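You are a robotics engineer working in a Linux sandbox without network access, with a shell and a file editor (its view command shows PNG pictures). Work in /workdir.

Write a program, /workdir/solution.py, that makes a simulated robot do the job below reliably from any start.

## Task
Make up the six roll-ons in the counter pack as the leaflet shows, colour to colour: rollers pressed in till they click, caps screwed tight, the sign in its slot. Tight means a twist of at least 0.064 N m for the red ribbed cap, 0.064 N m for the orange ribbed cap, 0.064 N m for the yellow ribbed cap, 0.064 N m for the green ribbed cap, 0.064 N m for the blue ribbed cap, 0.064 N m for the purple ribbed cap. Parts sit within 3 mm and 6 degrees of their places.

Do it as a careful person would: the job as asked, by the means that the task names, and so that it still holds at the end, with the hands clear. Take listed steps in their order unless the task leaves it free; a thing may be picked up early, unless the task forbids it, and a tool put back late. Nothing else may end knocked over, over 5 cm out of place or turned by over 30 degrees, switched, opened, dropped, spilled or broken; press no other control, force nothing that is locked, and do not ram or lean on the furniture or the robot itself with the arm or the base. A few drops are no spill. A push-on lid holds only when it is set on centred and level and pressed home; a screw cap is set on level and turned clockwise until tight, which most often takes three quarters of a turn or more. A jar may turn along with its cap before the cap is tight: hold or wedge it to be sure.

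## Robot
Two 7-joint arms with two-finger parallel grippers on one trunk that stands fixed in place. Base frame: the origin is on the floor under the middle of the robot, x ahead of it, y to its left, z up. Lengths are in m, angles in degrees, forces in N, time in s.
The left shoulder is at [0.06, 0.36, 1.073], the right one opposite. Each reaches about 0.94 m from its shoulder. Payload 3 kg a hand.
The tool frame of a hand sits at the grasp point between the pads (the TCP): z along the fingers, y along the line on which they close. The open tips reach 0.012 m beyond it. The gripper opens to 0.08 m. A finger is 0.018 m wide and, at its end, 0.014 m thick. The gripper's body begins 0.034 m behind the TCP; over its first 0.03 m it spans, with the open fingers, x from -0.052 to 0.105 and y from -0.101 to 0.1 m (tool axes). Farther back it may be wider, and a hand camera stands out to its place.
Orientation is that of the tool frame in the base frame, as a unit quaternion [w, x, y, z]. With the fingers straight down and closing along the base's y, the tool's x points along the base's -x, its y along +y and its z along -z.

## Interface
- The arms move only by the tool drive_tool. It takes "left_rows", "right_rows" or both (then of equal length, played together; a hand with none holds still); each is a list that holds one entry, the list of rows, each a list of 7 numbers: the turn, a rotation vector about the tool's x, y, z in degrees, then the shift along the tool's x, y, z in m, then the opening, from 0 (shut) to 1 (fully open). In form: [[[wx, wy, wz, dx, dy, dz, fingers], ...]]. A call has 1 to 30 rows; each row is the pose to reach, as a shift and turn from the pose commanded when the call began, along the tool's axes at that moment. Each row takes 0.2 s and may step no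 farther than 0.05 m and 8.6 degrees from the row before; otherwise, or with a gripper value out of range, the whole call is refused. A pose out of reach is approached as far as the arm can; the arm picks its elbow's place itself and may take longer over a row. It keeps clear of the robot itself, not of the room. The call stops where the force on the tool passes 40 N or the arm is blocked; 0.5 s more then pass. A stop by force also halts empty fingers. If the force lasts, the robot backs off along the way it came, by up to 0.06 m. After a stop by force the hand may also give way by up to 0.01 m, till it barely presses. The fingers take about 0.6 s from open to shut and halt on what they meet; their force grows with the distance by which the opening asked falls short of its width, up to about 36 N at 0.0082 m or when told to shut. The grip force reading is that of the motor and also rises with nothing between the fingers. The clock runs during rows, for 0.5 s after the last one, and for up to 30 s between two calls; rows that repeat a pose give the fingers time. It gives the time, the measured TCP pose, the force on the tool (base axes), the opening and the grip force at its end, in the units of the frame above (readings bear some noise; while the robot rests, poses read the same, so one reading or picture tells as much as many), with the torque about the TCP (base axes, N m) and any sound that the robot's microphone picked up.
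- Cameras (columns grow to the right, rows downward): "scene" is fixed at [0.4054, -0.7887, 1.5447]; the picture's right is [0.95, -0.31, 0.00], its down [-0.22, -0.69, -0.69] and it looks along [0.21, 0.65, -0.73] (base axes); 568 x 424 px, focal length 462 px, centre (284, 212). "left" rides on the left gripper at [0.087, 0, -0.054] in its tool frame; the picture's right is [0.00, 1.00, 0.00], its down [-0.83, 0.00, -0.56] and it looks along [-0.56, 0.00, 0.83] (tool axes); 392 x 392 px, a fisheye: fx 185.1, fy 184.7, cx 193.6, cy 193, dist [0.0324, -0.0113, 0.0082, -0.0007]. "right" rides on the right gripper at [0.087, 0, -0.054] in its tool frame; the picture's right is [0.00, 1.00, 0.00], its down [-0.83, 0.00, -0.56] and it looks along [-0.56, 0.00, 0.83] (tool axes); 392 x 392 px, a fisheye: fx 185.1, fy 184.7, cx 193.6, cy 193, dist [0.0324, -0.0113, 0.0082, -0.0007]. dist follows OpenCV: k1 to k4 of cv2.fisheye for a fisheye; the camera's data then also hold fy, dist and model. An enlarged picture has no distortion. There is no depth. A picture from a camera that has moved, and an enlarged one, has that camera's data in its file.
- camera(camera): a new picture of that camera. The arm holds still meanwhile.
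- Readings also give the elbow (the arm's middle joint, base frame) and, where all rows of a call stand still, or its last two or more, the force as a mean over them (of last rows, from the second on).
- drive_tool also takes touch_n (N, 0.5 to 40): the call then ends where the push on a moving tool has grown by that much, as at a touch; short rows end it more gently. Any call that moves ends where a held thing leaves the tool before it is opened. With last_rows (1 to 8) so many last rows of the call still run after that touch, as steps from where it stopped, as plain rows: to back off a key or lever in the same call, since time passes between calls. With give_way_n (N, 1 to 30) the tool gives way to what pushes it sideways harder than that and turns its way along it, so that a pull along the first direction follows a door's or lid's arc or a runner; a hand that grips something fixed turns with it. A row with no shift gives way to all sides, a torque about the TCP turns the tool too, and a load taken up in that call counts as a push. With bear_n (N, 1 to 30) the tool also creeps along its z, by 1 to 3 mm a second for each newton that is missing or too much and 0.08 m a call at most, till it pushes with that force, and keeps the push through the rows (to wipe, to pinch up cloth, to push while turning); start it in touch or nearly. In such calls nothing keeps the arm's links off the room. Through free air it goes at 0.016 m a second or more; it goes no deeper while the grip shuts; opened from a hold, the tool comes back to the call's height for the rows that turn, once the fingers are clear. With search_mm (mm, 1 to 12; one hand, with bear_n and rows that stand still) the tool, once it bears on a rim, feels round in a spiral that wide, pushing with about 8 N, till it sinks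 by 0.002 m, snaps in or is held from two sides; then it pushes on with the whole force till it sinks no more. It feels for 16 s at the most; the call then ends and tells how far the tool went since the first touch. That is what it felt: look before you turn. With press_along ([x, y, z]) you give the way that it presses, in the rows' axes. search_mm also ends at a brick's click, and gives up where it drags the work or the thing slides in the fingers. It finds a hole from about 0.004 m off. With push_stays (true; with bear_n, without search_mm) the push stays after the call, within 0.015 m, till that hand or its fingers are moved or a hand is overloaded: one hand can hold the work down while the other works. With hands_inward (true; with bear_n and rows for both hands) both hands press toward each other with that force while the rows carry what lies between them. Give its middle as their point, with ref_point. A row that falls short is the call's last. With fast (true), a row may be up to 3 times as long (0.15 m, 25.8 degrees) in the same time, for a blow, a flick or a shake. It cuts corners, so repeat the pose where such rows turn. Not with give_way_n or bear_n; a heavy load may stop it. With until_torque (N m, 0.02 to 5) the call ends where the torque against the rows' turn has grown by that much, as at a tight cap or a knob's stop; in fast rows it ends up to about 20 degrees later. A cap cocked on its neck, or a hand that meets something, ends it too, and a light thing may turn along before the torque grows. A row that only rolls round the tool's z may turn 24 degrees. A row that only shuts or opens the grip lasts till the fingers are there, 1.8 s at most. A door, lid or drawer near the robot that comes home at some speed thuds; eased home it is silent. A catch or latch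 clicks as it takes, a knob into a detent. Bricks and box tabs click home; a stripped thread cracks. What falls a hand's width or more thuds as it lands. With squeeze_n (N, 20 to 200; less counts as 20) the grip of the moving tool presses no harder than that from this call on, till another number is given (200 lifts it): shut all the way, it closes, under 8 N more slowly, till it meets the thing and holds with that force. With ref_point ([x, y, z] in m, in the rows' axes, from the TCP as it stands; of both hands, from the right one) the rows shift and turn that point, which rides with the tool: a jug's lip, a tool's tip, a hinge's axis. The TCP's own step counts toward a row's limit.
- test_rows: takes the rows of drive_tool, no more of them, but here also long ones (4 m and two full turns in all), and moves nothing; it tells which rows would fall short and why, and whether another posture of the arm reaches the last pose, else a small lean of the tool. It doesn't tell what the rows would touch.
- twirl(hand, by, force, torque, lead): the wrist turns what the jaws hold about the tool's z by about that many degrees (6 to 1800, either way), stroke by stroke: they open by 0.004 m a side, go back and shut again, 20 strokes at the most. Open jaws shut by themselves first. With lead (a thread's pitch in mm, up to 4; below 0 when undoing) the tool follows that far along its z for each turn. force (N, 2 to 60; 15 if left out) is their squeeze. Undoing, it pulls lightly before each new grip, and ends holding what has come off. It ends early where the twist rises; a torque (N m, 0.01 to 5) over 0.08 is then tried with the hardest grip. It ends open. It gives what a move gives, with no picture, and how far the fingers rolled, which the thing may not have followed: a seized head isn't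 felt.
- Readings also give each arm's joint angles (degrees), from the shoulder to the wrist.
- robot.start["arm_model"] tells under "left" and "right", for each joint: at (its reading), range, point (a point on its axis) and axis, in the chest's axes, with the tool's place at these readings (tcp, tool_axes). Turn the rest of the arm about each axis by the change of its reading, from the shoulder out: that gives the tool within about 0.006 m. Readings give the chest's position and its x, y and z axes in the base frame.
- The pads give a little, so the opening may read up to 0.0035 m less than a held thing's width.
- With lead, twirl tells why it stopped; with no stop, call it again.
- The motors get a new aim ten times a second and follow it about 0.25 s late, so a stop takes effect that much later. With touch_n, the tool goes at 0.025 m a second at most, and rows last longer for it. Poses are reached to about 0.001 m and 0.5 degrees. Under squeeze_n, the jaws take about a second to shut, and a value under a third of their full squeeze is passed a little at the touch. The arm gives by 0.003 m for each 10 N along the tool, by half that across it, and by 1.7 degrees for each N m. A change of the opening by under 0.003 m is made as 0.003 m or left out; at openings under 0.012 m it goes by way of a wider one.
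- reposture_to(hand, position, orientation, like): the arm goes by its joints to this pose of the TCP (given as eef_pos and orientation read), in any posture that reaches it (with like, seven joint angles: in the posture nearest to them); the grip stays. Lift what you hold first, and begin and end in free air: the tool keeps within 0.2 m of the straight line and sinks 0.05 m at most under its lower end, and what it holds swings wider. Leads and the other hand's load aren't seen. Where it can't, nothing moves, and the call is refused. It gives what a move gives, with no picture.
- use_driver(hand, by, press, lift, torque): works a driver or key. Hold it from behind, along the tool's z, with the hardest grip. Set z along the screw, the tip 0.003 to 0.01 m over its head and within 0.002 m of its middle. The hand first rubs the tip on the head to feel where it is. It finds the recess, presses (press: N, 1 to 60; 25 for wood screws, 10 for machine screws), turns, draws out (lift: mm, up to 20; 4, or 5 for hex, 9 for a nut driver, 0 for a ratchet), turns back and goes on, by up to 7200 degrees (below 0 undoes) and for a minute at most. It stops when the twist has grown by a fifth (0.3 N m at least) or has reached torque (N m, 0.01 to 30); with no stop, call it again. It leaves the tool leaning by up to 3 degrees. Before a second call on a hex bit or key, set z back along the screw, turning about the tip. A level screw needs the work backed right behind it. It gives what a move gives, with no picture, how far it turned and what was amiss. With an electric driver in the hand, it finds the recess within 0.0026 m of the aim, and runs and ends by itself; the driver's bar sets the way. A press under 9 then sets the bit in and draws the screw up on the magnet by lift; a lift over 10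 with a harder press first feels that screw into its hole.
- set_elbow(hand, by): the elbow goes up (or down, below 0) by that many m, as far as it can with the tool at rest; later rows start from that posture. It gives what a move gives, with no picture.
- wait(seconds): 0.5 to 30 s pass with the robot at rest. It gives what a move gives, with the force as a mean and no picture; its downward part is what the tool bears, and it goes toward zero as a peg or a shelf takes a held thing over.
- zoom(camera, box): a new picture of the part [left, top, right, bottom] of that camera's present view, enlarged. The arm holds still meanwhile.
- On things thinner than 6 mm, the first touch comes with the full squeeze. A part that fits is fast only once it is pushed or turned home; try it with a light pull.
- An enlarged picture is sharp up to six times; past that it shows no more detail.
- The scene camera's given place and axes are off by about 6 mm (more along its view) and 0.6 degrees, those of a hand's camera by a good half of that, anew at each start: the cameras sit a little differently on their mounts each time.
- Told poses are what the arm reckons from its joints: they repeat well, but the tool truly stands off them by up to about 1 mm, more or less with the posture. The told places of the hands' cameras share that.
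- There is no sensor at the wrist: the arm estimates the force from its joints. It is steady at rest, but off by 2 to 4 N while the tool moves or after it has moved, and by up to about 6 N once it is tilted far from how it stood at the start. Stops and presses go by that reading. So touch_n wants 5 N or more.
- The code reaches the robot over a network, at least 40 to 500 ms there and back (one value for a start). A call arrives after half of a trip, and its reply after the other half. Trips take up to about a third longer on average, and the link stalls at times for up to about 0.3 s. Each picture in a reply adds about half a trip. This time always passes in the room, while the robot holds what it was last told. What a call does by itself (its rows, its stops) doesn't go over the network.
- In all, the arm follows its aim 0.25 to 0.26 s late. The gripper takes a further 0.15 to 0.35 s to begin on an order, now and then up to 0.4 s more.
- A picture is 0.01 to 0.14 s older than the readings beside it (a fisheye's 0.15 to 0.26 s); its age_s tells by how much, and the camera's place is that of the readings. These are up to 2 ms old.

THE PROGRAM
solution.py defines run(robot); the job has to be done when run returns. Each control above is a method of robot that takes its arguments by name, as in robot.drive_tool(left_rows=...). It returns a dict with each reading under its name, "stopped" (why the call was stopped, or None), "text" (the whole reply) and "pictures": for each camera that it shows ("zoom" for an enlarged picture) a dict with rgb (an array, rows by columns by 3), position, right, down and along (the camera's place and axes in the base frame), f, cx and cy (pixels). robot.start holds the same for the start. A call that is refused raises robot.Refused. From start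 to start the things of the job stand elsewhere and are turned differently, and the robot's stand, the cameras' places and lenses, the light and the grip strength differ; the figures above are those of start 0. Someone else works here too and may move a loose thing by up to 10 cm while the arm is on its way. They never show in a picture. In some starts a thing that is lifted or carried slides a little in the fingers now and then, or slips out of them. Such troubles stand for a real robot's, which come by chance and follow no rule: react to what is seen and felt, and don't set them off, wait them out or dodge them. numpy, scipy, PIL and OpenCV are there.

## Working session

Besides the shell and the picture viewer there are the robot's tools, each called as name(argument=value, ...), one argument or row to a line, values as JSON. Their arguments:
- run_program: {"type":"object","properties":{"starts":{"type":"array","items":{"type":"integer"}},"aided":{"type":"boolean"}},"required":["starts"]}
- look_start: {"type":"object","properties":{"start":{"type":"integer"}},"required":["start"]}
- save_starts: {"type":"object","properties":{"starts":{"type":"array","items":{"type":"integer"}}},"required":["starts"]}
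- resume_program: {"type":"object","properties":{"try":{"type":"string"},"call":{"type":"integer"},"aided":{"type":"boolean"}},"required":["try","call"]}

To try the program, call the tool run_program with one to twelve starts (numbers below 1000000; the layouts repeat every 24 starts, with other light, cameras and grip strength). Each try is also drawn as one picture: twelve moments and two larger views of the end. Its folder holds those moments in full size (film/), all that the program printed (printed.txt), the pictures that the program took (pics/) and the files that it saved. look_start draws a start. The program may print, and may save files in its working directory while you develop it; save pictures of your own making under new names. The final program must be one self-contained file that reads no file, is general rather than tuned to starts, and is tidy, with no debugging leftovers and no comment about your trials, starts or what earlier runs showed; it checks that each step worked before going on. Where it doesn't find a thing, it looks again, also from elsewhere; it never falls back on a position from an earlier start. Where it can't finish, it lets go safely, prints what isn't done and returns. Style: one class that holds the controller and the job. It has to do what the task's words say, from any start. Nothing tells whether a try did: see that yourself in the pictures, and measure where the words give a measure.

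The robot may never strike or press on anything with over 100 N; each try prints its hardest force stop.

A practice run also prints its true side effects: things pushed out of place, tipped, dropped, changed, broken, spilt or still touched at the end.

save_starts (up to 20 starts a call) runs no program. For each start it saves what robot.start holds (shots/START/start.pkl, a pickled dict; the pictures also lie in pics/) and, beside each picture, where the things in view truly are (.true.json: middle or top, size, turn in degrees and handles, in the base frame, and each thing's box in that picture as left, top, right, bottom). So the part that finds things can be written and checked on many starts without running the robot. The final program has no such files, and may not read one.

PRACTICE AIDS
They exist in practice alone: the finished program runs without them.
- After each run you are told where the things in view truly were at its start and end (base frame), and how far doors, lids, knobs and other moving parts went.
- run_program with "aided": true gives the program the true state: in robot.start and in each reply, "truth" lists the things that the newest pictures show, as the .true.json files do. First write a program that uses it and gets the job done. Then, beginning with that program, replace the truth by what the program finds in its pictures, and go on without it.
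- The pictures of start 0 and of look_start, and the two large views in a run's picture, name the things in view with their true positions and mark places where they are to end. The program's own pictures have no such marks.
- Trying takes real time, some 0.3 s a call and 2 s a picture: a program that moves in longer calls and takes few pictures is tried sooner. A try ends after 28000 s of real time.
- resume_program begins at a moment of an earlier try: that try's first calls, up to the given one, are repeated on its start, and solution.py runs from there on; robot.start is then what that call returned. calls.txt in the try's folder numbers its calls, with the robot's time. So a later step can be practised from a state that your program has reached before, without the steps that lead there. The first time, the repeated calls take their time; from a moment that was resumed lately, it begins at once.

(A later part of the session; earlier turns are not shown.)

```bash
cd /workdir && cat src/3_plan.py
```

```text
def shoulder(hand):
    return SHOULDER * [1, SIDE[hand], 1]


def reach(hand, points):
    """Level distance of points from the shoulder."""
    return np.linalg.norm((points - shoulder(hand))[..., :2], axis=-1)


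def wrist(hand, pose):
    fingers = pose.axes[:, 2]
    back = pose.place - WRIST_BEHIND * fingers
    inward = shoulder(hand) - back
    return back + WRIST_ASIDE * unit(inward - (inward @ fingers) * fingers)


def heading(vector):
    return np.degrees(np.arctan2(vector[1], vector[0]))


def wrapped(degrees):
    return (degrees + 180) % 360 - 180


def easy_yaw(hand, pose):
    """The tool's yaw at which the last joint stands in the middle of its range."""
    return heading(pose.place - shoulder(hand)) - 45 * SIDE[hand]


def attitude(hand, pose):
    """The tool's lean (a rotation vector) and its yaw, counted so that the wrist can turn from one to another."""
    (xx, xy, x), (yx, yy, y), (_, _, z) = pose.axes
    lean = np.array([y, -x, 0]) * np.arctan2(np.hypot(x, y), -z) / (np.hypot(x, y) + 1e-12)
    middle = easy_yaw(hand, pose)
    return lean, middle + wrapped(heading([yy - xx, -xy - yx]) - middle)


def ease(hand, pose):
    """How easily the arm takes a pose: 1 with room to spare, below 0 if it cannot."""
    spare = ARM_LENGTH - np.linalg.norm(wrist(hand, pose) - shoulder(hand))
    if spare < 0:
        return -1
    twist = abs(attitude(hand, pose)[1] - easy_yaw(hand, pose))
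    return min(spare / 0.04, (WRIST_RANGE - twist) / 30, 1)


def shifted(pose, shift):
    return Record(place=pose.place + shift, axes=pose.axes)


def at_least(pose, height):
    return shifted(pose, max(height - pose.place[2], 0) * UP)


def box_skin(middle, half, step):
    points = lattice(*[np.linspace(-size, size, 2 + int(2 * size / step)) for size in half])
    return middle + points[(abs(points) > np.array(half) - 1e-6).any(1)]


def seated(pack, kind, hole):
    """A part as it sits in the finished pack."""
    centre = placed(pack, HOLES[hole]) + (SEAT[kind] - PACK_TOP) * UP
    return Record(kind=kind, colour=None if kind == "plug" else hole, centre=centre, axis=UP)


def tray_skin(tray, hand):
    rims = [border(*(TRAY_HALF - inset), 4 * MM) + height * UP
            for inset, height in ((0, TRAY_RIM), (4 * MM, TRAY_RIM), (0, TRAY_FLOOR - 2 * MM))]
    fittings = [box_skin([x, 0, (top + TRAY_FLOOR) / 2], [half_x, half_y, (top - TRAY_FLOOR) / 2], 6 * MM)
                for x, half_x, half_y, top in FITTINGS[hand]]
    return placed(tray, np.vstack(rims + fittings))


def obstacles(room, *left_out):
    """Points on everything that stands on the table, but for the things left out."""
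    slope = np.array([[np.cos(np.radians(LEAFLET_SLOPE)), 0, np.sin(np.radians(LEAFLET_SLOPE))], [0, 1, 0]])
    sheet = lattice(np.arange(0, 0.33, 0.012), np.linspace(-LEAFLET_HALF, LEAFLET_HALF, 36)) @ slope
    things = [(room.leaflet, placed(room.leaflet, sheet))]
    things += [(tray, tray_skin(tray, hand)) for hand, tray in room.trays.items()]
    things += [(room.pack, placed(room.pack, box_skin(-PACK_HALF[2] * UP, PACK_HALF, 7 * MM)))]
    things += [(room.pack, skin(seated(room.pack, kind, hole))[::2]) for kind, hole in room.done]
    things += [(part, skin(part)[::2]) for part in room.parts]
    if room.sign:
        things.append((room.sign, placed(room.sign, box_skin(0, SIGN_HALF, 6 * MM))))
    return np.vstack([points for thing, points in things if not any(thing is other for other in left_out)])


def box_distance(points, half):
    beyond = abs(points) - half
    return np.linalg.norm(np.maximum(beyond, 0), axis=-1) + np.minimum(beyond.max(-1), 0)


def floor_under(room, points):
    on_tray = [(abs(local(tray, points))[..., :2] < TRAY_HALF).all(-1) for tray in room.trays.values()]
    return np.where(np.any(on_tray, 0), TRAY_FLOOR, TABLE)


def headroom(room, pose, width):
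    """Height of the hand's lowest corner above the table or tray beneath it."""
    corners = placed(pose, hand_corners(width))
    return (corners[..., 2] - floor_under(room, corners)).min()


def clearance(hand, pose, width, points, hollow=False):
    """Distance of the hand and its wrist from the nearest of the points, up to 3 cm.

    Unless it is hollow, the hand includes the space between its fingers.
    """
    middles, halves, axes = hand_boxes(width)
    near = local(pose, points)
    near = near[(abs(near - [0.025, 0, -0.1]) < [0.115, 0.135, 0.145]).all(1)]
    from_hand = box_distance((near - middles[:, None]) @ axes, halves[:, None]).min(initial=0.03)
    from_gap = np.inf if hollow else box_distance(near + 0.011 * UP, [0.009, width / 2, 0.023]).min(initial=0.03)
    return min(from_hand, from_gap, np.linalg.norm(points - wrist(hand, pose), axis=1).min() - WRIST_RADIUS)


def in_hand(pose, part):
    """The part in the tool's frame, as the closing fingers centre and align it."""
    axis = part.axis @ pose.axes
    axis = unit(axis * ([0, 1, 0] if abs(axis[1]) > 0.7 else [1, 0, 1]))
    return Record(kind=part.kind, colour=part.colour, centre=local(pose, part.centre) * [1, 0, 1], axis=axis)


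def in_room(pose, held):
    return Record(kind=held.kind, colour=held.colour, centre=placed(pose, held.centre), axis=pose.axes @ held.axis)


def load_points(pose, held):
    """Points on what a hand holds."""
    if held is None:
        return np.zeros((0, 3))
    return placed(pose, placed(held, box_skin(0, SIGN_HALF, 0.015)) if held.kind == "sign" else skin(held)[::6])


def upright_pitch(held):
    """The tool's pitch at which a held part stands upright."""
    return np.degrees(np.arctan2(-held.axis[0], -held.axis[2]))


def carrying(held, axes, centre):
    """The tool's pose, with these axes, that brings a held part's middle to a place."""
    return Record(place=centre - axes @ held.centre, axes=axes)


def grasp_aims(part, ways):
    """(way, merit, axes, point between the pads) of the ways to take a part, whatever is around it.

    "direct" holds it from above, ready to go in; "hand over" holds its lower end crosswise
    for the other hand to take; "fetch" is any hold that will move it to a better place.
    """
    lean, along = np.degrees(np.arccos(np.clip(part.axis[2], -1, 1))), heading(part.axis)
    if "direct" in ways and lean < 40:
        tilt = turn("z", along) @ turn("y", lean) @ turn("z", -along)
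        for yaw, pitch in lattice(range(0, 360, 15), (0, -12, 12, -24, 24) if part.kind == "bottle" else [0]):
            for rise in GRIP_ABOVE[part.kind]:
                yield "direct", -abs(pitch) / 15, tilt @ tool_axes(along + yaw, pitch), part.centre + rise * part.axis
    if "hand over" in ways and 40 <= lean < 140:
        for roll in (0, -10, 10):
            point = part.centre - GRIP_BELOW[part.kind] * part.axis
            yield "hand over", -abs(roll) / 15, tool_axes(along, 90 - lean, roll), point
    if "fetch" in ways:
        middle = part.centre + (2 * MM if part.kind == "plug" else 0) * part.axis
        pitches = range(-50, 21, 10) if lean < 150 else (-50, -40, 20)  # What stands on its head is to be laid down.
        for yaw, pitch, roll in lattice(range(0, 360, 15), pitches, (0, -12, 12)):
            axes = tool_axes(along + yaw, pitch, roll)
            skew = np.degrees(np.arcsin(min(abs(axes[:, 1] @ part.axis), 1)))
            merit = -abs(pitch) / 30 - abs(roll) / 15 - min(skew, 105 - skew) / 15
            if part.kind == "bottle" and skew < 70:
                for offset in (0, -16, 16) + (-22, -28, 27) * int(skew < 20):
                    yield "fetch", merit - skew / 15 - (offset / 20) ** 2, axes, middle + offset * MM * part.axis
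            else:
                for aside in (0, -5, 5):
                    yield "fetch", merit - abs(aside) / 8, axes, middle + aside * MM * unit(axes[:, 0] * (1 - UP))


def discredit(point, axes, failures):
    """How much speaks against a grasp, given the poses of those that failed."""
    return sum(0.7 + 2.5 * np.exp(-(np.linalg.norm(pose.axes - axes) / 0.7) ** 2)
               for pose in failures if np.linalg.norm(pose.place - point) < 0.025)


def grasps(hand, part, room, ways):
    """The grasps of a part that the hand can make in these ways, best first."""
    if reach(hand, part.centre) > 0.91:
        return []
    points, own = obstacles(room, part), skin(part)[::2]
    points = points[np.linalg.norm(points - part.centre, axis=1) < 0.35]
    aims = [(way, merit - discredit(point, axes, room.failures), ease(hand, Record(place=point, axes=axes)), axes, point)
            for way, merit, axes, point in grasp_aims(part, ways)]
    found = []
    for way, merit, comfort, axes, point in sorted(aims, key=lambda aim: -aim[1] - aim[2]):
        if comfort < 0.1 or (len(found) > 5 and merit + comfort < found[5].merit):
            continue
        span = 2 * abs((own - point) @ axes[:, 1]).max()
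        for gap, rise in np.array([(6, 0), (3.5, 0), (3.5, 2.5), (3.5, 4.5)]) * MM:
            pose, width = Record(place=point, axes=axes), min(span + 2 * gap, FULL_OPENING)
            raised = max(2 * MM - headroom(room, pose, width), 0) + rise
            pose = shifted(pose, raised * UP)
            if local(pose, point)[2] > 9.6 * MM or clearance(hand, pose, width, own, hollow=True) < MM:
                continue
            room_left = min(clearance(hand, pose, width, points), 6 * MM)
            if room_left > 1.5 * MM:
                penalty = (6 * MM - room_left) / (1.5 * MM) + (gap < 6 * MM) / 2 + rise / (5 * MM)
                found.append(Record(hand=hand, way=way, part=part, pose=pose, width=width,
                                    held=in_hand(pose, part), merit=merit + comfort - penalty))
                found.sort(key=lambda grasp: -grasp.merit)
            if room_left == 6 * MM or room_left < -4 * MM:
                break
    return found


def settings(hand, held, centre, pitch, room, points, width):
    """The poses, best first, from which the hand can set a held part at a place with this pitch."""
    found = []
    for yaw in range(0, 360, 10):
        pose = carrying(held, tool_axes(yaw, pitch), centre)
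        merit = ease(hand, pose)
        if merit > 0.2 and headroom(room, pose, width) > MM:
            room_left = clearance(hand, pose, width, points)
            if room_left > 2 * MM:
                found.append((merit + min(room_left, 0.012) / 0.006, pose))
    return [pose for _, pose in sorted(found, key=lambda entry: -entry[0])]


def setting(hand, held, hole, room):
    """The hand's pose with a held part seated in a hole of the pack, or None if it cannot be."""
    goal, width = seated(room.pack, held.kind, hole), 2 * SHAPES[held.kind].radius + 8 * MM
    points = obstacles(Record(**{**vars(room), "done": [entry for entry in room.done if entry[1] != hole]}))
    return next(iter(settings(hand, held, goal.centre, upright_pitch(held), room, points, width)), None)


def taken_over(part):
    """How a part sits in the hand that took it from the other."""
    centre = GRIP_ABOVE[part.kind][0] * UP
    return Record(kind=part.kind, colour=part.colour, centre=centre, axis=-UP)


def best_grasp(part, hole, room, fetch=True):
    """The best way to get a part into a hole or, failing that, to a better place."""
    options = []
    for hand in SIDE:
        found = grasps(hand, part, room, ["direct"])[:12]
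        if setting(OTHER[hand], taken_over(part), hole, room):
            options += grasps(hand, part, room, ["hand over"])[:1]
        options += [next((grasp for grasp in found if setting(hand, grasp.held, hole, room)), None)]
    options = [grasp for grasp in options if grasp]
    if fetch and all(grasp.merit < -1.5 for grasp in options):
        options += [grasp for hand in SIDE for grasp in grasps(hand, part, room, ["fetch"])[:1]]
    return max(options, key=lambda grasp: grasp.merit - 2 * (grasp.way == "fetch"), default=None)


def sign_setting(held, pack, along, across, depth, slant):
    """The hand's pose with the sign's leading corner so deep in the slot.

    The sign is slanted in its plane about the point where its leading side passes the slot's mouth;
    along counts toward that end of the slot.
    """
    tilt = turn("y", held.end * slant)
    pivot = SLOT + [held.end * (SIGN_HALF[0] + along), across, 0]
    middle = pivot + tilt @ [-held.end * SIGN_HALF[0], 0, SIGN_HALF[2] - depth]
    axes = pack.axes @ tilt @ held.axes.T
    return Record(place=placed(pack, middle) - axes @ held.place, axes=axes)


def sign_grasp(room):
    """The left hand's best hold on the top of the sign, near one end, from which it also reaches the slot."""
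    options, points = [], obstacles(room, room.sign)
    for yaw, end, facing in lattice((0, 180), (1, -1), (1, -1)):
        pose = Record(place=placed(room.sign, np.array([0.03 * end, 0, SIGN_HALF[2] - 0.014])),
                      axes=room.sign.axes @ tool_axes(yaw))
        held = Record(kind="sign", colour=None, place=local(pose, room.sign.place), end=end * facing, home=pose,
                      axes=pose.axes.T @ room.sign.axes @ np.diag([facing, facing, 1]))
        stations = [pose] + [sign_setting(held, room.pack, 0, 0, 0, slant) for slant in (0, SIGN_SLANT)]
        merit = min(ease("left", station) for station in stations)
        if merit > 0.15 and clearance("left", pose, 0.016, points) > 4 * MM:
            options.append((merit + facing, held))
    return max(options, key=lambda option: option[0], default=(0, None))[1]


def resting_pitches(held):
    """The tool's pitches at which a held part, once let go, stands upright or comes to lie."""
    if abs(held.axis[1]) > 0.5:
        return [0]
    pitches = []
    for offset, tolerance in ((0, 0), (90, 35), (-90, 35)):
        wanted = wrapped(upright_pitch(held) + offset)
        pitch = np.clip(wanted, -50, 28)
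        if abs(pitch - wanted) <= tolerance:
            pitches.append(pitch)
    return sorted(pitches, key=abs) or [0]


def resting_places(hand, held, hole, start, room):
    """Poses, likeliest first, from which a held part can be left in the open, ready to be taken for its hole."""
    points, pitches, width = obstacles(room), resting_pitches(held), 2 * abs(skin(held)[:, 1]).max() + 0.012
    stands = (tool_axes(0, pitches[0]) @ held.axis)[2] > 0.9
    takers = [side if stands else OTHER[side] for side in SIDE if setting(side, taken_over(held), hole, room)]
    spots = lattice(np.arange(room.front + 0.05, 0.8, 0.02), np.arange(-0.5, 0.55, 0.02), [TABLE])
    spots[:, 2] = floor_under(room, spots)
    space = KDTree(points[:, :2]).query(spots[:, :2])[0] - SHAPES[held.kind].half
    away = np.maximum(reach(hand, spots), np.min([reach(side, spots) for side in takers or [hand]], 0))
    cost = (np.linalg.norm(spots - start, axis=1) + 10 * np.maximum(0.035 - space, 0) + 9 * (space < 0.004)
            + 12 * np.maximum(away - 0.75, 0) + 8 * np.maximum(room.front + 0.07 - spots[:, 0], 0))
    for _ in range(16):
        spot = spots[cost.argmin()]
        cost[np.linalg.norm(spots - spot, axis=1) < 0.035] += 0.3
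        for pitch in pitches:
            down = -tool_axes(0, pitch)[2]
            height = max((skin(held) @ down).max(), (hand_corners(width) @ down).max() + 1.5 * MM) - held.centre @ down
            yield from settings(hand, held, spot + height * UP, pitch, room, points, width)[::2]


def is_free(pose, half, shift, points):
    """Whether a level thing can slide by a shift without closing in on any of the points."""
    points = local(pose, points[points[:, 2] < PACK_TOP])[:, :2]
    needed = np.minimum(box_distance(points, half) - MM, 0.012)
    steps = (shift @ pose.axes)[:2] * np.linspace(0, 1, 15)[1:, None, None]
    return (box_distance(points - steps, half) > needed).all()


def crowding(room, holes):
    """By how much something tall stands within the sweep of a hand that turns a cap over one of these holes."""
    points = obstacles(room)
    tall = points[(points[:, 2] > 0.845) & (points[:, 2] < 0.95), :2]
    return np.maximum(HAND_SWEEP - KDTree(tall).query(holes[..., :2])[0], 0).max(-1)


def pack_shift(room):
    """The short, free slide after which the left hand reaches all of the pack, and the right hand most of it."""
    shifts = lattice(np.arange(-24, 7), np.arange(-20, 21), [0]) / 100
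    spots = placed(room.pack, np.vstack([HOLES, SLOT])) + shifts[:, None]
    far = {hand: np.maximum(reach(hand, spots) - EASY_REACH, 0) for hand in SIDE}
    cost = (np.linalg.norm(shifts, axis=1) + 30 * far["left"].max(1) + 3 * far["right"][:, :6].max(1)
            + 20 * crowding(room, spots[:, :6]))
    corners = placed(room.pack, lattice((-1, 1), (-1, 1), [0]) * PACK_HALF)
    cost[corners[:, 0].min() + shifts[:, 0] < room.front + 0.005] += 9
    points = obstacles(room, room.pack)
    return next(shift for shift in shifts[np.argsort(cost)] if is_free(room.pack, PACK_HALF[:2], shift, points))


def riders(room, side):
    """What stands on a tray."""
    things = [(part, part.centre) for part in room.parts] + ([(room.sign, room.sign.place)] if room.sign else [])
    return [thing for thing, place in things if (abs(local(room.trays[side], place))[:2] < TRAY_HALF).all()]


def after_slide(room, side, shift):
    """The room as it will be once a tray has slid, and its parts in their old order."""
    moved = riders(room, side)
    parts = [Record(**{**vars(part), "centre": part.centre + shift * any(part is other for other in moved)})
             for part in room.parts]
    sign = shifted(room.sign, shift) if side == "left" and room.sign else room.sign
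    trays = {**room.trays, side: shifted(room.trays[side], shift)}
    return Record(**{**vars(room), "parts": parts, "sign": sign, "trays": trays})


def tray_shifts(room, side):
    """Slides of a tray that a hand can make: toward the robot, to either side, and away."""
    tray, holes = room.trays[side], placed(room.pack, HOLES)
    points = obstacles(room, tray, *riders(room, side))

    def is_feasible(shift):
        return (tray.place[0] + shift[0] > room.front + 0.07 and is_free(tray, TRAY_HALF, shift, points)
                and crowding(after_slide(room, side, shift), holes) <= crowding(room, holes)
                and tray_hold(room, side, shift) is not None)

    for choices in (lattice((-0.09, -0.07, -0.05), (0, 0.03, -0.03)), [(0, 0.04)], [(0, -0.04)], [(0.04, 0)]):
        yield from islice(filter(is_feasible, (tray.axes @ [x, y, 0] for x, y in choices)), 1)


def best_hold(holds, shift, points, fixed):
    """Of (cost, pose, width) the best in which a hand can take hold of a thing and follow it through a slide."""
    options = [(min(ease(hand, pose), ease(hand, shifted(pose, shift))), cost, hand, pose, width)
               for hand in SIDE for cost, pose, width in holds]
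    for comfort, _, hand, pose, width in sorted(options, key=lambda option: option[1] - option[0]):
        if comfort > 0.2 and clearance(hand, pose, width, points, hollow=True) > 3.5 * MM and all(
                clearance(hand, shifted(pose, share * shift), width, fixed) > 4 * MM for share in (0.5, 1)):
            return Record(hand=hand, pose=pose, width=width)


def tray_hold(room, side, shift):
    """A grip across one of a tray's racks."""
    tray, holds = room.trays[side], []
    for x, half_x, half_y, top in FITTINGS[side][:2]:
        for y, yaw, pitch in lattice(np.linspace(-1, 1, 15) * (half_y - 0.012), (90, -90), (0, -15)):
            place = placed(tray, np.array([x, y, max(top - 0.002, TRAY_FLOOR + 0.015) - pitch * 1e-4]))
            pose = Record(place=place, axes=tray.axes @ tool_axes(yaw, pitch))
            holds.append((8 * abs(y) - pitch / 15, pose, 2 * half_x + 0.012))
    return best_hold(holds, shift, obstacles(room), obstacles(room, tray, *riders(room, side)))


def pack_hold(room, shift):
    """A grip on a bottle in the pack or, while that is empty, both open fingertips just above its top."""
    spots = [(0, -0.011, 90), (0, 0.037, 90), (-0.031, -0.005, 0), (0.031, -0.005, 0),
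             (-0.04, -0.011, 90), (0.04, -0.011, 90), (-0.084, 0, 0), (0.084, 0, 0)]
    height, width = 0.019, PRESS_WIDTH
    if room.done:
        spots = [(*HOLES[hole, :2], yaw) for kind, hole in room.done if kind == "bottle" for yaw in range(0, 180, 30)]
        height, width = 0.031, 0.033
    holds = [(5 * np.hypot(x, y) + abs(pitch) / 15,
              Record(place=placed(room.pack, np.array([x, y, height])),
                     axes=room.pack.axes @ tool_axes(yaw + way, pitch)), width)
             for x, y, yaw in spots for way, pitch in lattice((0, 180), (0, -15, 15, -30))]
    return best_hold(holds, shift, obstacles(room), obstacles(room, room.pack))


def unhidden(eye, points, parts):
    """Which points no part hides from the eye."""
    rays = points[:, None] + np.arange(0, 0.1, 0.004)[:, None] * unit(eye - points)[:, None]
    return np.all([part_distance(part, rays).min(1) > 1.5 * MM for part in parts] + [np.ones(len(points))], 0)


def camera_pose(eye, point):
    """The tool's pose at which its camera looks from the eye straight at a point."""
    ray = unit(point - eye)
    axes = tool_axes(heading(ray), np.degrees(np.arccos(-ray[2])) - CAMERA_TILT)
    return Record(place=eye - axes @ CAMERA_PLACE, axes=axes)


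def viewpoints(hand, point, distances, tilts, points):
    """Poses in free air from which the hand's camera looks at a point."""
    for yaw, tilt in lattice(range(0, 360, 20), tilts):
        for distance in distances:
            back = turn("z", yaw) @ turn("y", -tilt) @ UP
            pose = camera_pose(point + distance * back, point)
            if ease(hand, pose) > 0.25 and pose.place[2] > 0.85 and clearance(hand, pose, 0.08, points) > 0.02:
                yield Record(pose=pose, eye=point + distance * back, back=back, yaw=yaw, tilt=tilt)
                break


def spread_out(views, count):
    """So many of the views, as unlike in yaw and tilt as they can be."""
    marks = np.array([np.r_[unit(view.back[:2]), view.tilt / 45] for view in views])
    chosen = [0]
    for _ in range(count - 1):
        chosen.append(np.linalg.norm(marks[:, None] - marks[chosen], axis=-1).min(1).argmax())
    return [views[index] for index in chosen]


def view_pair(hand, part, room, grasp):
    """Two clear views of a part from well apart; one shows an end of it, the last is near the grasp."""
    views = list(viewpoints(hand, part.centre, (0.24, 0.3), (15, 30, 45), obstacles(room)))
    others = [other for other in room.parts if 0 < np.linalg.norm(other.centre - part.centre) < 0.12]
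    others += [seated(room.pack, *entry) for entry in room.done if entry[0] == "bottle"]
    marks = skin(part)[::10]
    for view in views:
        clear = unhidden(view.eye, marks, others)
        if room.sign:
            clear &= ~behind_sign(view.eye, marks, room.sign)
        to_top = marks + (view.eye - marks) * np.maximum(PACK_TOP - marks[:, 2:], 0) / (view.eye[2] - marks[:, 2:])
        clear &= box_distance(local(room.pack, to_top)[:, :2], PACK_HALF[:2]) > 2 * MM
        view.merit = 6 * clear.mean() - abs(attitude(hand, view.pose)[1] - attitude(hand, grasp)[1]) / 600
        view.end_on = min(abs(view.back @ part.axis), 0.6) * (part.kind == "cap")

    def merit(pair):
        first, last = pair
        apart = min(np.linalg.norm(first.back - last.back), 0.8)
        return first.merit + 1.5 * last.merit + 3 * apart + 3 * max(first.end_on, last.end_on)

    return [view.pose for view in max(permutations(views, 2), key=merit, default=[])]


def meeting(room):
    """The poses of both hands for a hand-over, each leaning 45 degrees, low and away from the pack and the edge."""
    points = obstacles(room)
    spots = lattice(np.arange(room.front + 0.08, 0.8, 0.02), np.arange(-0.24, 0.25, 0.02), np.arange(0.82, 0.95, 0.02))
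    off_pack = box_distance(local(room.pack, spots)[:, :2], PACK_HALF[:2])
    cost = (spots[:, 2] + 2 * np.maximum(0.04 - off_pack, 0) + 0.3 * np.maximum(0.1 - off_pack, 0)
            + 0.4 * np.maximum(room.front + 0.18 - spots[:, 0], 0) + 0.05 * abs(spots[:, 1]))
    for spot in spots[np.argsort(cost)]:
        poses = {hand: Record(place=spot, axes=tool_axes(-90 * side, 45)) for hand, side in SIDE.items()}
        sweep = [(hand, shifted(pose, [0, SIDE[hand] * back, 0])) for hand, pose in poses.items()
                 for back in (0, 0.03, 0.06, 0.09)]
        if all(ease(hand, pose) > 0.3 and clearance(hand, pose, 0.04, points) > 0.02 for hand, pose in sweep):
            return poses


def route(hand, start, goal, step):
    """The poses on the straight way to a goal, the wrist turning the way that its range allows."""
    (lean, yaw), (last_lean, last_yaw) = attitude(hand, start), attitude(hand, goal)
    degrees = abs(last_yaw - yaw) + 1.1 * np.degrees(np.linalg.norm(last_lean - lean))
    count = int(max(np.linalg.norm(goal.place - start.place) / step, degrees / 8.2)) + 1
    return [Record(place=start.place + share * (goal.place - start.place),
                   axes=Rotation.from_rotvec(lean + share * (last_lean - lean)).as_matrix()
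                   @ tool_axes(yaw + share * (last_yaw - yaw)))
            for share in np.arange(1, count + 1) / count]
```

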